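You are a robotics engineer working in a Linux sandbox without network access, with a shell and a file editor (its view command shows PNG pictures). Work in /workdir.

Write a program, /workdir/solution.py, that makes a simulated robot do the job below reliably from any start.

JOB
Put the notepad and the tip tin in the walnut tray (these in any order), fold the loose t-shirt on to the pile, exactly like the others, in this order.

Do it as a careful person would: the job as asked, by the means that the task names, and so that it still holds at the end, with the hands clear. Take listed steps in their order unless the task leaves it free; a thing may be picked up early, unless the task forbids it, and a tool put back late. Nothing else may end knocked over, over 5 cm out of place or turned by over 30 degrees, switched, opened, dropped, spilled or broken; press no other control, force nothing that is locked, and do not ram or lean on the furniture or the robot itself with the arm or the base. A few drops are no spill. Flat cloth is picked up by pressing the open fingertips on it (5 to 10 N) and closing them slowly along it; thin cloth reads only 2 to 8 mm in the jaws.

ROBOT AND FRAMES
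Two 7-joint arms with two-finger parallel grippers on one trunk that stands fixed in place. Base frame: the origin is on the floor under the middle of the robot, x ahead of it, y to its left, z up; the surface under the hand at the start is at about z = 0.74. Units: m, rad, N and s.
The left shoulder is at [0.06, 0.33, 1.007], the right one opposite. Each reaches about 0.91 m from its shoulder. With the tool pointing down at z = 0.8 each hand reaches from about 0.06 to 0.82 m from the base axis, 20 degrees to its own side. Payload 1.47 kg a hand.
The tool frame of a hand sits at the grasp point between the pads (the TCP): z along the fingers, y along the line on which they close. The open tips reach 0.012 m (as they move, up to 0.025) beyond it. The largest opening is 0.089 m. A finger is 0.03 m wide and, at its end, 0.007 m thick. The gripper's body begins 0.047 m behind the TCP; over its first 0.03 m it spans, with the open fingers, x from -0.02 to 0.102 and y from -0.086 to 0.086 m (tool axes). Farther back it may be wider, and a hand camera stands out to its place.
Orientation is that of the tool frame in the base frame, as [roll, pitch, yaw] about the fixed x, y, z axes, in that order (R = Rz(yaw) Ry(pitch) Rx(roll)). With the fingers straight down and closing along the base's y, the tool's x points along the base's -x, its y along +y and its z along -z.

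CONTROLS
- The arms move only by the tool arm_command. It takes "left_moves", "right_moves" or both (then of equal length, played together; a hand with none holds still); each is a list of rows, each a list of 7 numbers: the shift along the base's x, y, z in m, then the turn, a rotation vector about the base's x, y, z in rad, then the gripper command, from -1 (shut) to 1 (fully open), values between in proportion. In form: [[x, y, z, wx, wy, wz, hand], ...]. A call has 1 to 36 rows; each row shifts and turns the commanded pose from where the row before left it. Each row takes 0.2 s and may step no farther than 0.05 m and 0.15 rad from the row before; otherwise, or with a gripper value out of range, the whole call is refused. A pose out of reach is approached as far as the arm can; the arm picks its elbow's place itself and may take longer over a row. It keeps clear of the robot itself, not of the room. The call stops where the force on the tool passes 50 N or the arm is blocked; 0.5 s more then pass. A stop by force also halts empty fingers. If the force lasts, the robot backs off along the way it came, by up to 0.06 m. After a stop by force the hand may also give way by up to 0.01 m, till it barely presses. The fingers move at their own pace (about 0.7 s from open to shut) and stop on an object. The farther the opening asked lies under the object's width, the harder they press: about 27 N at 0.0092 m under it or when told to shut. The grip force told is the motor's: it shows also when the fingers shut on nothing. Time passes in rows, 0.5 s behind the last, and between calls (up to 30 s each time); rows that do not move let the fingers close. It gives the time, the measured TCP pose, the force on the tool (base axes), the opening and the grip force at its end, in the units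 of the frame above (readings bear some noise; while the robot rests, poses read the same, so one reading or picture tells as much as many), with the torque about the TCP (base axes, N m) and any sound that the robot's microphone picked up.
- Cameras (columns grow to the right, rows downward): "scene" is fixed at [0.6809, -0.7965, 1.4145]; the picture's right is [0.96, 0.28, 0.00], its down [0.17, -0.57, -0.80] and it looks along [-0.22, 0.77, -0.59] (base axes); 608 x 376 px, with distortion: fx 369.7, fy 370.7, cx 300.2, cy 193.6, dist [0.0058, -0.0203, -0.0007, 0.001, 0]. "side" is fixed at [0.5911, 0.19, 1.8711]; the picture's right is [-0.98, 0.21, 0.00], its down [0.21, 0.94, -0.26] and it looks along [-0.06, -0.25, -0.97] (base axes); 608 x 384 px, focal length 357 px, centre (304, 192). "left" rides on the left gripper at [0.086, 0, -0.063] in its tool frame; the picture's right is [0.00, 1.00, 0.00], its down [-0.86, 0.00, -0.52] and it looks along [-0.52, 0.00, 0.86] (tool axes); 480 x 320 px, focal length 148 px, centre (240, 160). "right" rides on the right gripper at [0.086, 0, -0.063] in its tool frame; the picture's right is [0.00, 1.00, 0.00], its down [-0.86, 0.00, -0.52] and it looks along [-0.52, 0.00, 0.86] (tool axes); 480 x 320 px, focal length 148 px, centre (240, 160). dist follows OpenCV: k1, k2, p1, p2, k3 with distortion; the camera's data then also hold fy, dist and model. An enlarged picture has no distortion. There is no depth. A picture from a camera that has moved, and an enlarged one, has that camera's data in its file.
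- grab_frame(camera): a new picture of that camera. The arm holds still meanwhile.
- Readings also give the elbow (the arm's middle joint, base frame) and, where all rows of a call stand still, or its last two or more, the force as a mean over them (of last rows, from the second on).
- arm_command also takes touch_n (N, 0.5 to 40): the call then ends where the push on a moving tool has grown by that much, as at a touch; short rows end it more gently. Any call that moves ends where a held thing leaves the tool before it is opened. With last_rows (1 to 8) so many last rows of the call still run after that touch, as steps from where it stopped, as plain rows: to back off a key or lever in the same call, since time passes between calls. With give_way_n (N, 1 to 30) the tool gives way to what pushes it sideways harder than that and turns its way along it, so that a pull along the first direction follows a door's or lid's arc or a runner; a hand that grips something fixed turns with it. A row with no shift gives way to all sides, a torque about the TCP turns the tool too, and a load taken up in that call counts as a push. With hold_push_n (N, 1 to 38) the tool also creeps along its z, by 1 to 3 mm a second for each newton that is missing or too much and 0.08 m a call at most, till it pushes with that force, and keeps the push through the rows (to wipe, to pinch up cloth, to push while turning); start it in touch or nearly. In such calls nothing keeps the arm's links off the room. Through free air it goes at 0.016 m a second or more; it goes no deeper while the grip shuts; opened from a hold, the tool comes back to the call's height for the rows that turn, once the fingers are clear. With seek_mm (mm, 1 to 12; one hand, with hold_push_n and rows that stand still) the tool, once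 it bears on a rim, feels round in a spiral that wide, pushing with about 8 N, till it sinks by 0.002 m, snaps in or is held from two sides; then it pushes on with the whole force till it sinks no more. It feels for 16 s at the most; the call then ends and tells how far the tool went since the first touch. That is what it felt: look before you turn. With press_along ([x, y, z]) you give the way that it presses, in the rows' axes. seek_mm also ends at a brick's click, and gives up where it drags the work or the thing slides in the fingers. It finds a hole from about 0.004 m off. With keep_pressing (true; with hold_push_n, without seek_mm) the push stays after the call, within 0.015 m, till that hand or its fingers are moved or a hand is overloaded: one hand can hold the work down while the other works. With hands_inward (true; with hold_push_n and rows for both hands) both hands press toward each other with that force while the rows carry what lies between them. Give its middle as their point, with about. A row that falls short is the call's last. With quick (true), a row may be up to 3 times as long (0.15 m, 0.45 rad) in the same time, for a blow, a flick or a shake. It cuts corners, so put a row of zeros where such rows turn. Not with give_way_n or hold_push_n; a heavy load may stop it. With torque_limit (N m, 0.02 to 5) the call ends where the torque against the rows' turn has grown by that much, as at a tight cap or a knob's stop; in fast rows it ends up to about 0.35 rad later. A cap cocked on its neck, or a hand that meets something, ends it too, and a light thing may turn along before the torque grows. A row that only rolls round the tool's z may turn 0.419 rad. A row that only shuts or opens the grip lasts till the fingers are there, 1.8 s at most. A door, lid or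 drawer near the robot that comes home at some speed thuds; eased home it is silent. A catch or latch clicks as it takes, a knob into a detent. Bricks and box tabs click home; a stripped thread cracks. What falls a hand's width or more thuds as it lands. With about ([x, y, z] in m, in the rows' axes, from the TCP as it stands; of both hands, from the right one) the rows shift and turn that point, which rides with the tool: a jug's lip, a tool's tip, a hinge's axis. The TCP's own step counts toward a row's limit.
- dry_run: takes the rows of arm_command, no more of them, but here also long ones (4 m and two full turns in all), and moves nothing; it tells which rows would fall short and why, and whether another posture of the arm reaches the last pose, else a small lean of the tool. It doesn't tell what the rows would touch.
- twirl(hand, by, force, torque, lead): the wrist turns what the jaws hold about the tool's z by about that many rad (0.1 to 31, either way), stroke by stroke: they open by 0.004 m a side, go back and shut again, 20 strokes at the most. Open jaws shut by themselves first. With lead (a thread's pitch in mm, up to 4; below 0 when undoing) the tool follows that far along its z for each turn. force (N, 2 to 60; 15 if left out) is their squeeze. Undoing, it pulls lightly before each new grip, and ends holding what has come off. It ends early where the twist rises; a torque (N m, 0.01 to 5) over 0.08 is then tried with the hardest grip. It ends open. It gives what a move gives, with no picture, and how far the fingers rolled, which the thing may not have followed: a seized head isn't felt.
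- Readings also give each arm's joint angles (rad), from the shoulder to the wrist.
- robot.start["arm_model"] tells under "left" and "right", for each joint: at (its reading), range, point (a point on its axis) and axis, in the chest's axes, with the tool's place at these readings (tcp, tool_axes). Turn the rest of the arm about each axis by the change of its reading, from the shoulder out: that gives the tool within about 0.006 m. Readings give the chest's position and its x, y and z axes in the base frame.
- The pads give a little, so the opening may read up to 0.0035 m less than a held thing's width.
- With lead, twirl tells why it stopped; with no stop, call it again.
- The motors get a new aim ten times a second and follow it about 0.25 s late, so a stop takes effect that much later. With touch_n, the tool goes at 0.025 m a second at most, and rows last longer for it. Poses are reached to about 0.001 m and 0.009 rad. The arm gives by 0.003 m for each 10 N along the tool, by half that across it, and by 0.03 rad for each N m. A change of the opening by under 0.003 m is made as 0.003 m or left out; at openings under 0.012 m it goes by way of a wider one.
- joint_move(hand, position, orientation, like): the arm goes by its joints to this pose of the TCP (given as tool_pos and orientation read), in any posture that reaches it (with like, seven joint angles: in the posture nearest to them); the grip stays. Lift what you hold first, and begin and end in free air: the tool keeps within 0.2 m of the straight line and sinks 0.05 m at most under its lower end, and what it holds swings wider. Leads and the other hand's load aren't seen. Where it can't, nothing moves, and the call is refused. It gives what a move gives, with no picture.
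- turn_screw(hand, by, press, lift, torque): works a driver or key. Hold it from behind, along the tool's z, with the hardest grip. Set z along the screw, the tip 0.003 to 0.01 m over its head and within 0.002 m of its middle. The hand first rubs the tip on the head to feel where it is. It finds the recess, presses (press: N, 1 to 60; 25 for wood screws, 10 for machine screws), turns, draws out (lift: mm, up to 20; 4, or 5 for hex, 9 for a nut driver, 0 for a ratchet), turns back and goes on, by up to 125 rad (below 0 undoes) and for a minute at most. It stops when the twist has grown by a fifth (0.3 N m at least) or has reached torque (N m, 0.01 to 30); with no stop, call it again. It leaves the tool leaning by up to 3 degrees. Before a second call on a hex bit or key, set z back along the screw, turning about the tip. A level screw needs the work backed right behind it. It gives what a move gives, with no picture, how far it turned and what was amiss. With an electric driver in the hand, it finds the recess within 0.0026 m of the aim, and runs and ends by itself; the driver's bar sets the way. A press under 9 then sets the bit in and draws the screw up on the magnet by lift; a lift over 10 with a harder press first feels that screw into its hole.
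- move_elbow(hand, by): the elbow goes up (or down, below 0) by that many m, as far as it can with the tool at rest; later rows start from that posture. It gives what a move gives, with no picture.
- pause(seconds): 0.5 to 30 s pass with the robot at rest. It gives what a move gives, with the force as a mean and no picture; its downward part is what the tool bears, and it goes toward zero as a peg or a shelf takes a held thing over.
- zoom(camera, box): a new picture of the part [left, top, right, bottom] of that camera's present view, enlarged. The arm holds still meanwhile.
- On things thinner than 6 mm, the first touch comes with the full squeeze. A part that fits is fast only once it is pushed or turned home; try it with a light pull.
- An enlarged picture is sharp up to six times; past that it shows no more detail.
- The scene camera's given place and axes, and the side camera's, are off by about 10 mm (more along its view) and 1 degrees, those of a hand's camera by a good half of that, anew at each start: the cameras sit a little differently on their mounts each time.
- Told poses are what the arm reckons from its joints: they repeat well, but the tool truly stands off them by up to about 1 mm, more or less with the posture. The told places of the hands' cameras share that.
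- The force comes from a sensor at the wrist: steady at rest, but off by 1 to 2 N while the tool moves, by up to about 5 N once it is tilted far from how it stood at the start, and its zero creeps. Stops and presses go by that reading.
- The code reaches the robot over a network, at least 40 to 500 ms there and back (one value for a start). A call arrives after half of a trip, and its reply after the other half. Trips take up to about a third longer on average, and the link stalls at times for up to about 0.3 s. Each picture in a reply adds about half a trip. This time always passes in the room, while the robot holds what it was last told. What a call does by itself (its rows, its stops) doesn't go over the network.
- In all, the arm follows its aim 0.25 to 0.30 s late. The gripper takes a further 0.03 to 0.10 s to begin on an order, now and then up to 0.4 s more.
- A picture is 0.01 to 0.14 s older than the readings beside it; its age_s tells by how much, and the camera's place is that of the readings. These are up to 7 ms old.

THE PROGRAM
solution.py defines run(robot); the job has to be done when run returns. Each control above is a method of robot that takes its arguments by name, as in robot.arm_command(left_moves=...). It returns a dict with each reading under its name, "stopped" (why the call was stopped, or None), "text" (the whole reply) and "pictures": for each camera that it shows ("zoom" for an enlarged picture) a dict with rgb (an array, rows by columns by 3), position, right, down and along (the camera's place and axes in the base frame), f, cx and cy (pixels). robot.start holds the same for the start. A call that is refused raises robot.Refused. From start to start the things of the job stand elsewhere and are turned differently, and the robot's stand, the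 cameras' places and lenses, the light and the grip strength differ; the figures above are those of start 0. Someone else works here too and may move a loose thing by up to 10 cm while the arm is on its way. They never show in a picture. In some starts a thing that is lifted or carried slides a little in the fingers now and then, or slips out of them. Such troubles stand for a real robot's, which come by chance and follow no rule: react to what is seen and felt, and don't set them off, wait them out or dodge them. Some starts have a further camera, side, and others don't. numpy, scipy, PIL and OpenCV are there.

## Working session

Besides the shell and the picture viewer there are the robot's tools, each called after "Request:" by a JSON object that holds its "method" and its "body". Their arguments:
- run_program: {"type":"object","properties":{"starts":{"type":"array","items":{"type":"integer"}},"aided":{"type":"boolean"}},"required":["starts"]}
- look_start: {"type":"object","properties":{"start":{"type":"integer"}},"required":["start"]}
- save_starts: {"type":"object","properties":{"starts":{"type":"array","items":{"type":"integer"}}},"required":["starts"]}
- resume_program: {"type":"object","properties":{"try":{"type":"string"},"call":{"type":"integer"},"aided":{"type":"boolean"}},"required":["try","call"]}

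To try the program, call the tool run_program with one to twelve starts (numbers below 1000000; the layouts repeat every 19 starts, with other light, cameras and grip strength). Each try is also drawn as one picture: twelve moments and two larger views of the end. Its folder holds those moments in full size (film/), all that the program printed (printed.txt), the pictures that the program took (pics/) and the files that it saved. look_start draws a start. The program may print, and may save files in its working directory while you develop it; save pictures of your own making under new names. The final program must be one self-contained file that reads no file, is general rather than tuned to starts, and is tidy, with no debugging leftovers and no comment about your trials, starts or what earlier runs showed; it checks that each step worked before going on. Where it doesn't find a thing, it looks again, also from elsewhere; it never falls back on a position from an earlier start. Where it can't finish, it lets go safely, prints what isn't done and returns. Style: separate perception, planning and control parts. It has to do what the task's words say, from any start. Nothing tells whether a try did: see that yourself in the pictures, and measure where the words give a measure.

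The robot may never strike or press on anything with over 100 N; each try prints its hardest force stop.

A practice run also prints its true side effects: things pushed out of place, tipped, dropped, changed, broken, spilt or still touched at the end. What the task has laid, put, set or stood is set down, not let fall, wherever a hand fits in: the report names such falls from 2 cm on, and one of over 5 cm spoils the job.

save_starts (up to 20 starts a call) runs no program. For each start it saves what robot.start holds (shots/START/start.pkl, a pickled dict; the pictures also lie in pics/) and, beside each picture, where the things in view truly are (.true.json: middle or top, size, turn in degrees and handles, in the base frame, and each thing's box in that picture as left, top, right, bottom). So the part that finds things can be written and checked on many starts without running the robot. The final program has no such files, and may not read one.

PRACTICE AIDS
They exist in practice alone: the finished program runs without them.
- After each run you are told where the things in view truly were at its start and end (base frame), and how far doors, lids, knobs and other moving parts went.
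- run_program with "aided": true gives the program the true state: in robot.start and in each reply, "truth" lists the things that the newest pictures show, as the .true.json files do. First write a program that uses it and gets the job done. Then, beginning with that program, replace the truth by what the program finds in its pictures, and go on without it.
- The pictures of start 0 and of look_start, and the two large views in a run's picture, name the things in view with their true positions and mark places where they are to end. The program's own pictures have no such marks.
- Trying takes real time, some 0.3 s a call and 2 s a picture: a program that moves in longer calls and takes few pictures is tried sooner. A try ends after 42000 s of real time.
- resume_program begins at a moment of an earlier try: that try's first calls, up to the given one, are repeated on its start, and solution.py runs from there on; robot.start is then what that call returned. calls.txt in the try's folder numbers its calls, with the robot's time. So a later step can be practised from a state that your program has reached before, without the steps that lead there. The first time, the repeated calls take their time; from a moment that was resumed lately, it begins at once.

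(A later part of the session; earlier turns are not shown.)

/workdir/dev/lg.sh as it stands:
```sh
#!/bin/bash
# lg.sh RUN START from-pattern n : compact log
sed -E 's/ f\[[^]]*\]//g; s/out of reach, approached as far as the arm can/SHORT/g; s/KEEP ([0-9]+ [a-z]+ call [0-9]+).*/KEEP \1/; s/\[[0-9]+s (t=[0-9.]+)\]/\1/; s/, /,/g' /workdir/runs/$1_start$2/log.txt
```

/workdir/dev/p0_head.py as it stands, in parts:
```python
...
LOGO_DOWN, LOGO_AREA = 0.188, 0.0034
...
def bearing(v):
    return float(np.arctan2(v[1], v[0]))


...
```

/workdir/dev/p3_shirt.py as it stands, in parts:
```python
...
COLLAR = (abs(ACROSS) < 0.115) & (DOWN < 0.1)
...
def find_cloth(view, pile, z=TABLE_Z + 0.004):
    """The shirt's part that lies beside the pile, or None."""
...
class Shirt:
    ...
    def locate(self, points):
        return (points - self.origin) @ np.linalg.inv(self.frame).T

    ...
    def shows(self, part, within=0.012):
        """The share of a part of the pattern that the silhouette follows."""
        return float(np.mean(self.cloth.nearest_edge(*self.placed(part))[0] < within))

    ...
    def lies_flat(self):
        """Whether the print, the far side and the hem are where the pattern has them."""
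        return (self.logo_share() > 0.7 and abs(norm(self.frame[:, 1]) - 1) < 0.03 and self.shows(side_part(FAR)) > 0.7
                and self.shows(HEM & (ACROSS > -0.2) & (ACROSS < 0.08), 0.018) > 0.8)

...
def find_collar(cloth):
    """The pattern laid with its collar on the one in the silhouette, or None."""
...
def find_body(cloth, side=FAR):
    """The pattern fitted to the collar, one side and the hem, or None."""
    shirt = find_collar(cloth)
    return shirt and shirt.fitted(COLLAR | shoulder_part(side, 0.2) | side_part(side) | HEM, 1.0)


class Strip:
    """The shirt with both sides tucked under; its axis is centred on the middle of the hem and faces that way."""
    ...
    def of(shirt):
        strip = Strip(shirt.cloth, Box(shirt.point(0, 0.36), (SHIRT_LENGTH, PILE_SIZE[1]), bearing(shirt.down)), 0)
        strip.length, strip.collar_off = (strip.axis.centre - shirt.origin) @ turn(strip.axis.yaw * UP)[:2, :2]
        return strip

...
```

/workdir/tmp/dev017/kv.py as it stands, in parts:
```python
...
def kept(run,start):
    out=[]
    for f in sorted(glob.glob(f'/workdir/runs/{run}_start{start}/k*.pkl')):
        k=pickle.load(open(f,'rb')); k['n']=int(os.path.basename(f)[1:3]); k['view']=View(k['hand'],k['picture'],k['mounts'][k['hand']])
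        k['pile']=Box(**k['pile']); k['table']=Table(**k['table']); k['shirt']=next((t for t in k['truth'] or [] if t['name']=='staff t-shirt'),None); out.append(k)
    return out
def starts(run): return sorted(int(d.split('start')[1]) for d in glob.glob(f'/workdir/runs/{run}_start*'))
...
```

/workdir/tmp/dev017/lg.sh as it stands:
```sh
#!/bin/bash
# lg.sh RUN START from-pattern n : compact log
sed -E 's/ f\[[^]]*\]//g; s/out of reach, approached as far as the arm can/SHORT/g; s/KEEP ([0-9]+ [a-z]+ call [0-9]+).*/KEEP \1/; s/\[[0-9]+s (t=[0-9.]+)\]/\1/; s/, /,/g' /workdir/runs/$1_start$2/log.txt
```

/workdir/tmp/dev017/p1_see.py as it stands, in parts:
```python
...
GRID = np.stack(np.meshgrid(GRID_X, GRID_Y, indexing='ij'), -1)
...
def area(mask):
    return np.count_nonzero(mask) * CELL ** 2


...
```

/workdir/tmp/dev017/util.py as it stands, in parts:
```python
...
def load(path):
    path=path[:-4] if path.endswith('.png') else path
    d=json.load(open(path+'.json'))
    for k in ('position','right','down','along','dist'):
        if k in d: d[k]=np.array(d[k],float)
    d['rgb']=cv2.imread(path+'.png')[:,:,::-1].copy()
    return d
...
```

View /workdir/tmp/a.png

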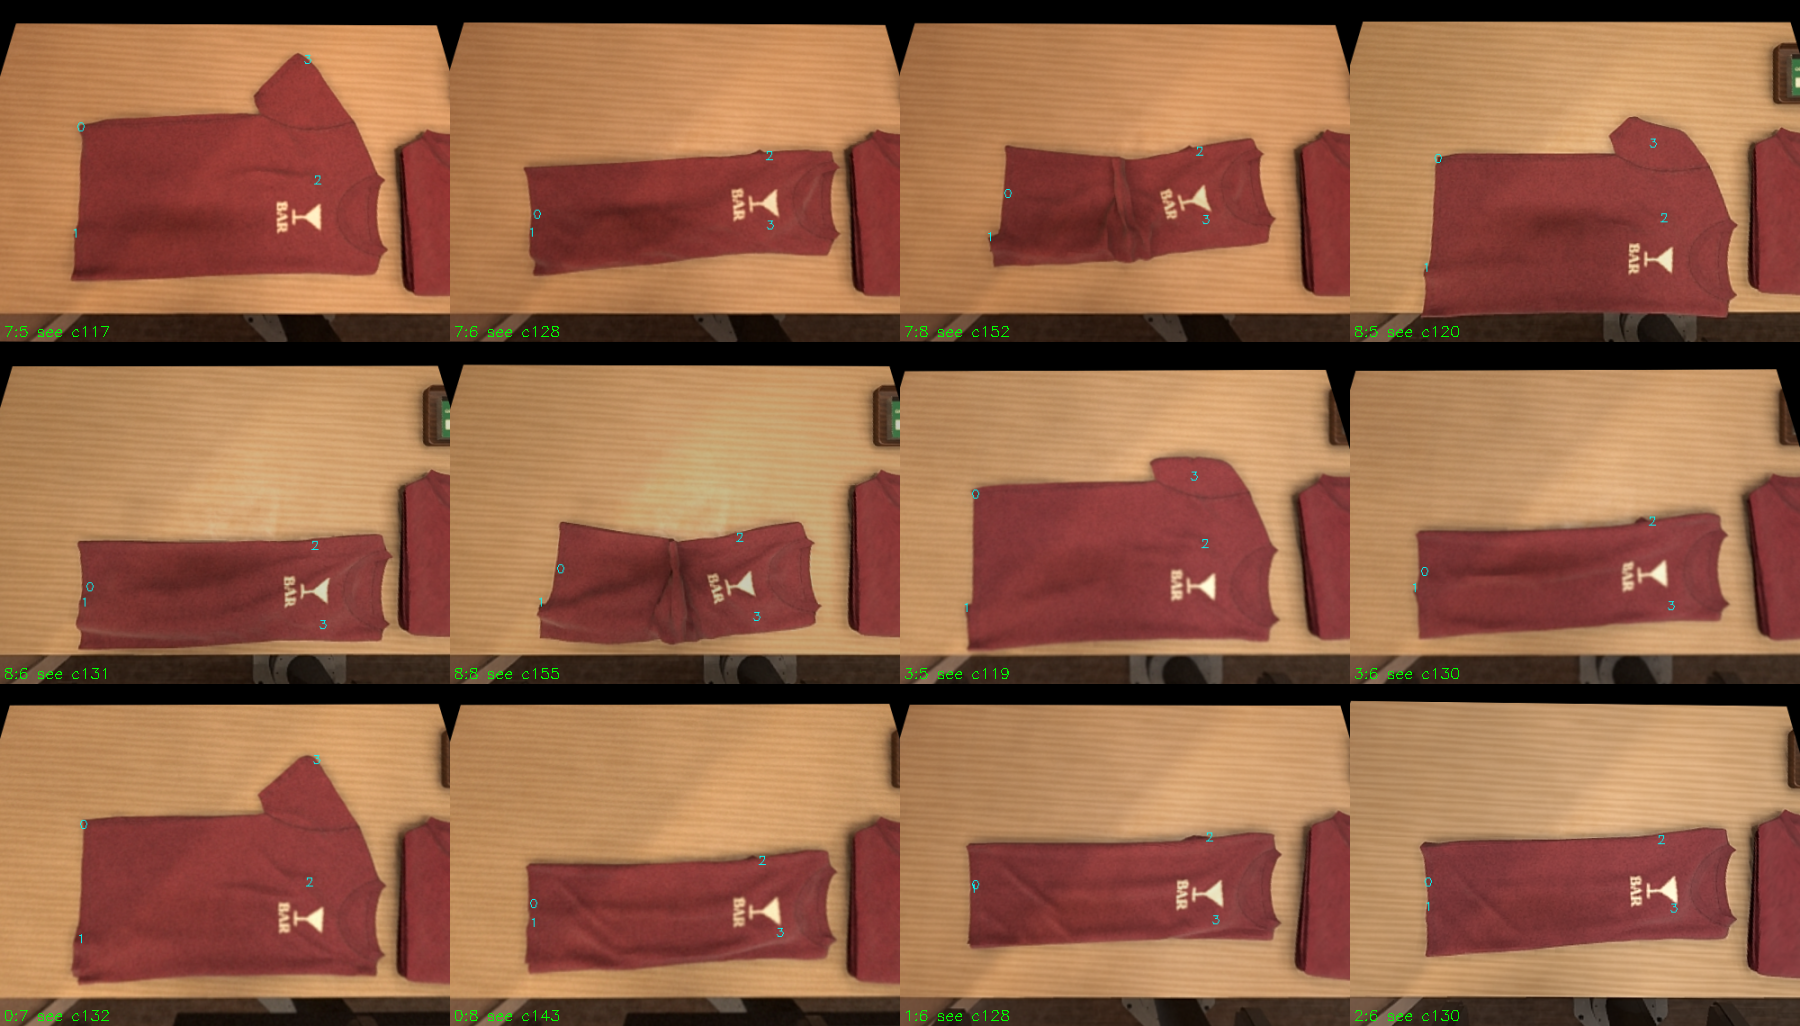

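```bash
cd /workdir; for s in 3 7 8 10; do echo == $s; dev/lg.sh 019 $s | grep -E '^ +(KEEP|MISHAP|diagonal|left at|tip \[|side|hold side)' | sed -E 's/Stance.*//; s/ +/ /g' | cut -c1-50 | tr '\n' ';'; echo; done; ls runs/019_start{3,7,8,10}/k* | sed 's/.*start//' | tr '\n' ' '
```

```text
== 3
 KEEP 1 see call 73; tip [0.604 0.59 ] ; KEEP 2 line call 82; diagonal 0.7693 -0.0692 0.8310; KEEP 3 diag call 93; left at [0.242 0.614] shoulder 1.0 logo 0.9552; side 0.5823 towards True; KEEP 4 see call 108; KEEP 5 see call 119; KEEP 6 see call 130; KEEP 7 before call 131; MISHAP a hand does not get along its way; KEEP 12 see call 188; tip [0.634 0.087] ; MISHAP a hand does not get along its way; KEEP 13 see call 214; tip [0.596 0.035] ; KEEP 14 line call 223; diagonal 0.7071 -0.0692 0.8310; KEEP 15 diag call 234; left at [0.258 0.148] shoulder 1.0 logo 0.8952; MISHAP the left hand is not at a hem corner;
== 7
 KEEP 1 see call 73; tip [0.45 0.568] ; KEEP 2 line call 82; diagonal 0.7838 -0.0420 0.7499; KEEP 3 diag call 93; left at [0.269 0.613] shoulder 1.0 logo 0.9070; side 0.5755 towards True; KEEP 4 see call 106; KEEP 5 see call 117; KEEP 6 see call 128; KEEP 7 before call 129; MISHAP the cloth could not be pinched; KEEP 8 see call 152; KEEP 9 see call 164; tip [0.504 0.144] ; MISHAP a hand does not get along its way; KEEP 10 see call 190; KEEP 11 see call 202; tip [0.378 0.487] ; KEEP 12 line call 211; diagonal 0.6763 -0.0420 0.7499; KEEP 13 diag call 222; left at [0.062 0.032] shoulder 0.0 logo 0.2905; MISHAP the left hand is not at a hem corner;
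== 8
 KEEP 1 see call 73; tip [0.595 0.755] ; KEEP 2 line call 82; diagonal 0.7631 -0.0022 0.7942; KEEP 3 diag call 94; left at [0.253 0.613] shoulder 1.0 logo 0.9764; side 0.5752 towards True; KEEP 4 see call 109; KEEP 5 see call 120; KEEP 6 see call 131; KEEP 7 before call 132; MISHAP the cloth could not be pinched; KEEP 8 see call 155; KEEP 9 see call 167; tip [0.61 0.141] ; KEEP 10 line call 176; diagonal 0.6925 -0.0022 0.7942; KEEP 11 diag call 187; diagonal 0.7237 -0.0022 0.7942; KEEP 12 diag call 198; diagonal 0.7063 -0.0022 0.7942; KEEP 13 diag call 209; MISHAP it does not open out;
== 10
 KEEP 1 see call 73; tip [0.456 0.402] ; KEEP 2 line call 82; diagonal 0.7354 -0.1400 0.6999; KEEP 3 diag call 93; diagonal 0.7495 -0.1400 0.6999; KEEP 4 diag call 104; left at [0.368 0.604] shoulder 1.0 logo 0.0; diagonal 0.7679 -0.1400 0.6999; KEEP 5 diag call 115; left at [0.296 0.627] shoulder 1.0 logo 0.4694; side 0.5734 towards True; KEEP 6 see call 128; KEEP 7 see call 139; KEEP 8 see call 150; MISHAP the second tuck spoilt it; KEEP 9 see call 154; KEEP 10 see call 166; tip [0.422 0.009] ; KEEP 11 line call 175; diagonal 0.7948 -0.1400 0.6999; KEEP 12 diag call 186; left at [0.244 0.662] shoulder 1.0 logo 0.9600; side 0.6060 towards True; KEEP 13 see call 199; KEEP 14 see call 210; KEEP 15 see call 221; KEEP 16 before call 222; KEEP 22 see call 266; KEEP 23 after call 267;
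10/k01_see.pkl 10/k02_line.pkl 10/k03_diag.pkl 10/k04_diag.pkl 10/k05_diag.pkl 10/k06_see.pkl 10/k07_see.pkl 10/k08_see.pkl 10/k09_see.pkl 10/k10_see.pkl 10/k11_line.pkl 10/k12_diag.pkl 10/k13_see.pkl 10/k14_see.pkl 10/k15_see.pkl 10/k16_before.pkl 10/k22_see.pkl 10/k23_after.pkl 3/k01_see.pkl 3/k02_line.pkl 3/k03_diag.pkl 3/k04_see.pkl 3/k05_see.pkl 3/k06_see.pkl 3/k07_before.pkl 3/k12_see.pkl 3/k13_see.pkl 3/k14_line.pkl 3/k15_diag.pkl 7/k01_see.pkl 7/k02_line.pkl 7/k03_diag.pkl 7/k04_see.pkl 7/k05_see.pkl 7/k06_see.pkl 7/k07_before.pkl 7/k08_see.pkl 7/k09_see.pkl 7/k10_see.pkl 7/k11_see.pkl 7/k12_line.pkl 7/k13_diag.pkl 8/k01_see.pkl 8/k02_line.pkl 8/k03_diag.pkl 8/k04_see.pkl 8/k05_see.pkl 8/k06_see.pkl 8/k07_before.pkl 8/k08_see.pkl 8/k09_see.pkl 8/k10_line.pkl 8/k11_diag.pkl 8/k12_diag.pkl 8/k13_diag.pkl 
```

```bash
cd /workdir; C=6 python3 dev/kv.py 019 x 3:12,13,14,15 7:9,10,11,12,13 8:9,10,11,12,13 10:9,10,11,12
```

```text
(no output)
```

View /workdir/tmp/a.png

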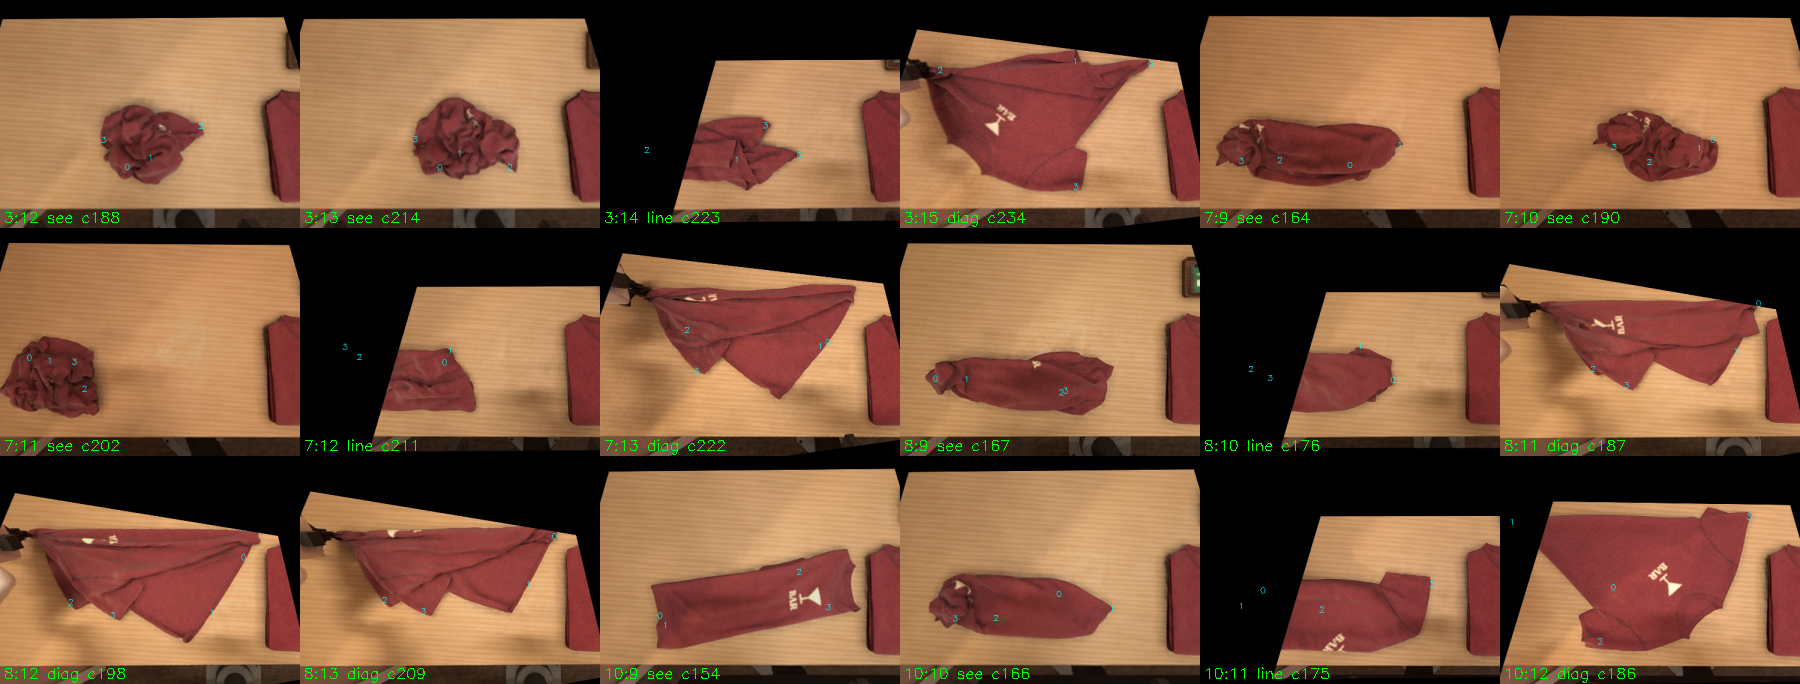

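```bash
cd /workdir; cat > tmp/sh.py <<'E'
import sys
exec(open('/workdir/dev/kv.py').read().split("if __name__")[0])
run=sys.argv[1]
for s in sys.argv[2:] or starts(run):
    for k in kept(run,s):
        if k['tag']!='see' or k['n']==1: continue
        c=find_cloth(k['view'],k['pile']); col=c and find_collar(c)
        if not col: continue
        b=find_body(c); lg=GRID[c.logo].mean(0) if c.logo.any() else None
        o=f"{s}:{k['n']} area {area(c.mask):.3f} shear {b.across@b.down:+.3f} collar {b.shows(COLLAR):.2f} flat {b.lies_flat()} logo {area(c.logo)/LOGO_AREA:.2f} at {None if lg is None else col.locate(lg).round(3)} yaw {bearing(b.down):.2f}"
        if area(c.mask)<0.19:
            st=Strip.of(col); o+=f' | strip off {st.collar_off:+.3f} len {st.length:.3f}'
        print(o)
E
python3 tmp/sh.py 019; python3 - <<'E'
import pickle,glob
for s in (14,17):
    for f in sorted(glob.glob(f'/workdir/runs/019_start{s}/k*.pkl'))[::3]:
        k=pickle.load(open(f,'rb')); print(s,f[-12:],[(t['centre'],t['yaw']) for t in k['truth'] if 'folded' in t['name']])
E
```

```text
0:5 area 0.218 shear +0.013 collar 1.00 flat False logo 1.04 at [0.004 0.196] yaw 0.76
0:6 area 0.296 shear +0.067 collar 1.00 flat True logo 1.03 at [0.002 0.194] yaw 1.61
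0:7 area 0.250 shear +0.064 collar 1.00 flat True logo 1.06 at [0.    0.189] yaw 1.60
0:8 area 0.154 shear -0.000 collar 1.00 flat False logo 1.11 at [0.016 0.177] yaw 1.56 | strip off -0.001 len 0.682
1:4 area 0.303 shear +0.065 collar 1.00 flat True logo 0.98 at [0.003 0.197] yaw 1.60
1:5 area 0.248 shear +0.060 collar 1.00 flat True logo 1.00 at [0.002 0.191] yaw 1.61
1:6 area 0.151 shear +0.003 collar 1.00 flat False logo 1.03 at [0.015 0.182] yaw 1.57 | strip off -0.006 len 0.689
2:4 area 0.309 shear +0.060 collar 1.00 flat True logo 0.93 at [-0.   0.2] yaw 1.61
2:5 area 0.252 shear +0.048 collar 1.00 flat True logo 0.94 at [-0.004  0.195] yaw 1.62
2:6 area 0.162 shear +0.013 collar 1.00 flat False logo 0.99 at [0.012 0.183] yaw 1.61 | strip off -0.003 len 0.683
3:4 area 0.283 shear +0.042 collar 1.00 flat True logo 1.09 at [0.003 0.195] yaw 1.62
3:5 area 0.240 shear +0.049 collar 1.00 flat True logo 1.07 at [0.001 0.191] yaw 1.61
3:6 area 0.152 shear +0.011 collar 1.00 flat False logo 1.04 at [0.011 0.185] yaw 1.60 | strip off -0.003 len 0.689
5:4 area 0.303 shear +0.064 collar 1.00 flat True logo 1.06 at [0.002 0.198] yaw 1.61
5:5 area 0.246 shear +0.044 collar 0.91 flat True logo 1.06 at [-0.003  0.195] yaw 1.60
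5:6 area 0.146 shear -0.002 collar 0.93 flat False logo 1.02 at [0.014 0.192] yaw 1.58 | strip off +0.009 len 0.697
7:4 area 0.300 shear +0.050 collar 0.93 flat True logo 0.98 at [-0.     0.199] yaw 1.60
7:5 area 0.250 shear +0.047 collar 1.00 flat True logo 0.99 at [-0.003  0.196] yaw 1.62
7:6 area 0.153 shear +0.008 collar 1.00 flat False logo 1.02 at [0.007 0.191] yaw 1.61 | strip off -0.009 len 0.687
7:8 area 0.138 shear +0.035 collar 0.95 flat False logo 0.98 at [0.003 0.193] yaw 1.86 | strip off +0.013 len 0.600
7:10 area 0.061 shear +0.001 collar 0.95 flat False logo 0.21 at [0.013 0.157] yaw -0.84 | strip off -0.077 len 0.352
8:4 area 0.266 shear +0.055 collar 1.00 flat True logo 0.97 at [0.003 0.197] yaw 1.59
8:5 area 0.245 shear +0.059 collar 0.98 flat True logo 0.97 at [0.    0.193] yaw 1.58
8:6 area 0.155 shear +0.001 collar 1.00 flat False logo 0.93 at [0.01  0.189] yaw 1.54 | strip off -0.006 len 0.686
8:8 area 0.136 shear -0.001 collar 0.82 flat False logo 0.90 at [0.098 0.4  ] yaw -1.85 | strip off +0.078 len 0.490
10:6 area 0.277 shear +0.030 collar 0.23 flat True logo 1.01 at [0.009 0.19 ] yaw 1.78
10:7 area 0.235 shear +0.059 collar 0.95 flat True logo 1.00 at [0.009 0.188] yaw 1.74
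10:8 area 0.137 shear +0.001 collar 0.91 flat False logo 1.07 at [0.028 0.178] yaw 1.65 | strip off -0.021 len 0.668
10:9 area 0.137 shear +0.001 collar 0.91 flat False logo 1.07 at [0.029 0.178] yaw 1.65 | strip off -0.020 len 0.668
10:13 area 0.301 shear +0.055 collar 1.00 flat True logo 1.05 at [-0.   0.2] yaw 1.60
10:14 area 0.248 shear +0.053 collar 0.98 flat True logo 1.02 at [-0.002  0.195] yaw 1.60
10:15 area 0.162 shear +0.005 collar 1.00 flat False logo 1.02 at [0.011 0.191] yaw 1.58 | strip off +0.006 len 0.686
13:5 area 0.256 shear +0.093 collar 1.00 flat False logo 1.07 at [0.007 0.192] yaw 1.73
13:6 area 0.232 shear -0.027 collar 0.00 flat False logo 0.00 at None yaw 1.46
13:7 area 0.256 shear +0.057 collar 0.70 flat False logo 1.03 at [0.017 0.185] yaw 1.65
13:8 area 0.294 shear +0.034 collar 0.77 flat True logo 1.11 at [0.009 0.189] yaw 1.56
13:9 area 0.256 shear +0.036 collar 0.59 flat True logo 1.12 at [0.009 0.191] yaw 1.55
13:10 area 0.155 shear -0.004 collar 0.95 flat False logo 1.04 at [0.013 0.188] yaw 1.54 | strip off +0.013 len 0.685
18:4 area 0.303 shear +0.049 collar 1.00 flat True logo 0.95 at [-0.004  0.201] yaw 1.61
18:5 area 0.251 shear +0.036 collar 0.66 flat True logo 0.90 at [-0.006  0.199] yaw 1.58
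18:6 area 0.156 shear +0.010 collar 1.00 flat False logo 0.96 at [0.015 0.193] yaw 1.58 | strip off +0.009 len 0.681
14 /k01_see.pkl [([0.509, 0.013, 0.769], -89.0), ([0.516, 0.006, 0.749], -91.0)]
14 k04_diag.pkl [([0.509, 0.013, 0.769], -89.0), ([0.516, 0.006, 0.749], -91.0)]
14 /k07_see.pkl [([0.509, 0.013, 0.769], -89.0), ([0.516, 0.006, 0.749], -91.0)]
17 /k01_see.pkl [([0.42, 0.038, 0.769], -87.0), ([0.425, 0.032, 0.749], -90.0)]
17 k04_diag.pkl [([0.42, 0.038, 0.769], -87.0), ([0.425, 0.032, 0.749], -90.0)]
17 /k07_see.pkl [([0.419, 0.036, 0.769], -86.0), ([0.425, 0.032, 0.749], -90.0)]
17 k10_diag.pkl [([0.419, 0.036, 0.769], -86.0), ([0.425, 0.032, 0.749], -90.0)]
```

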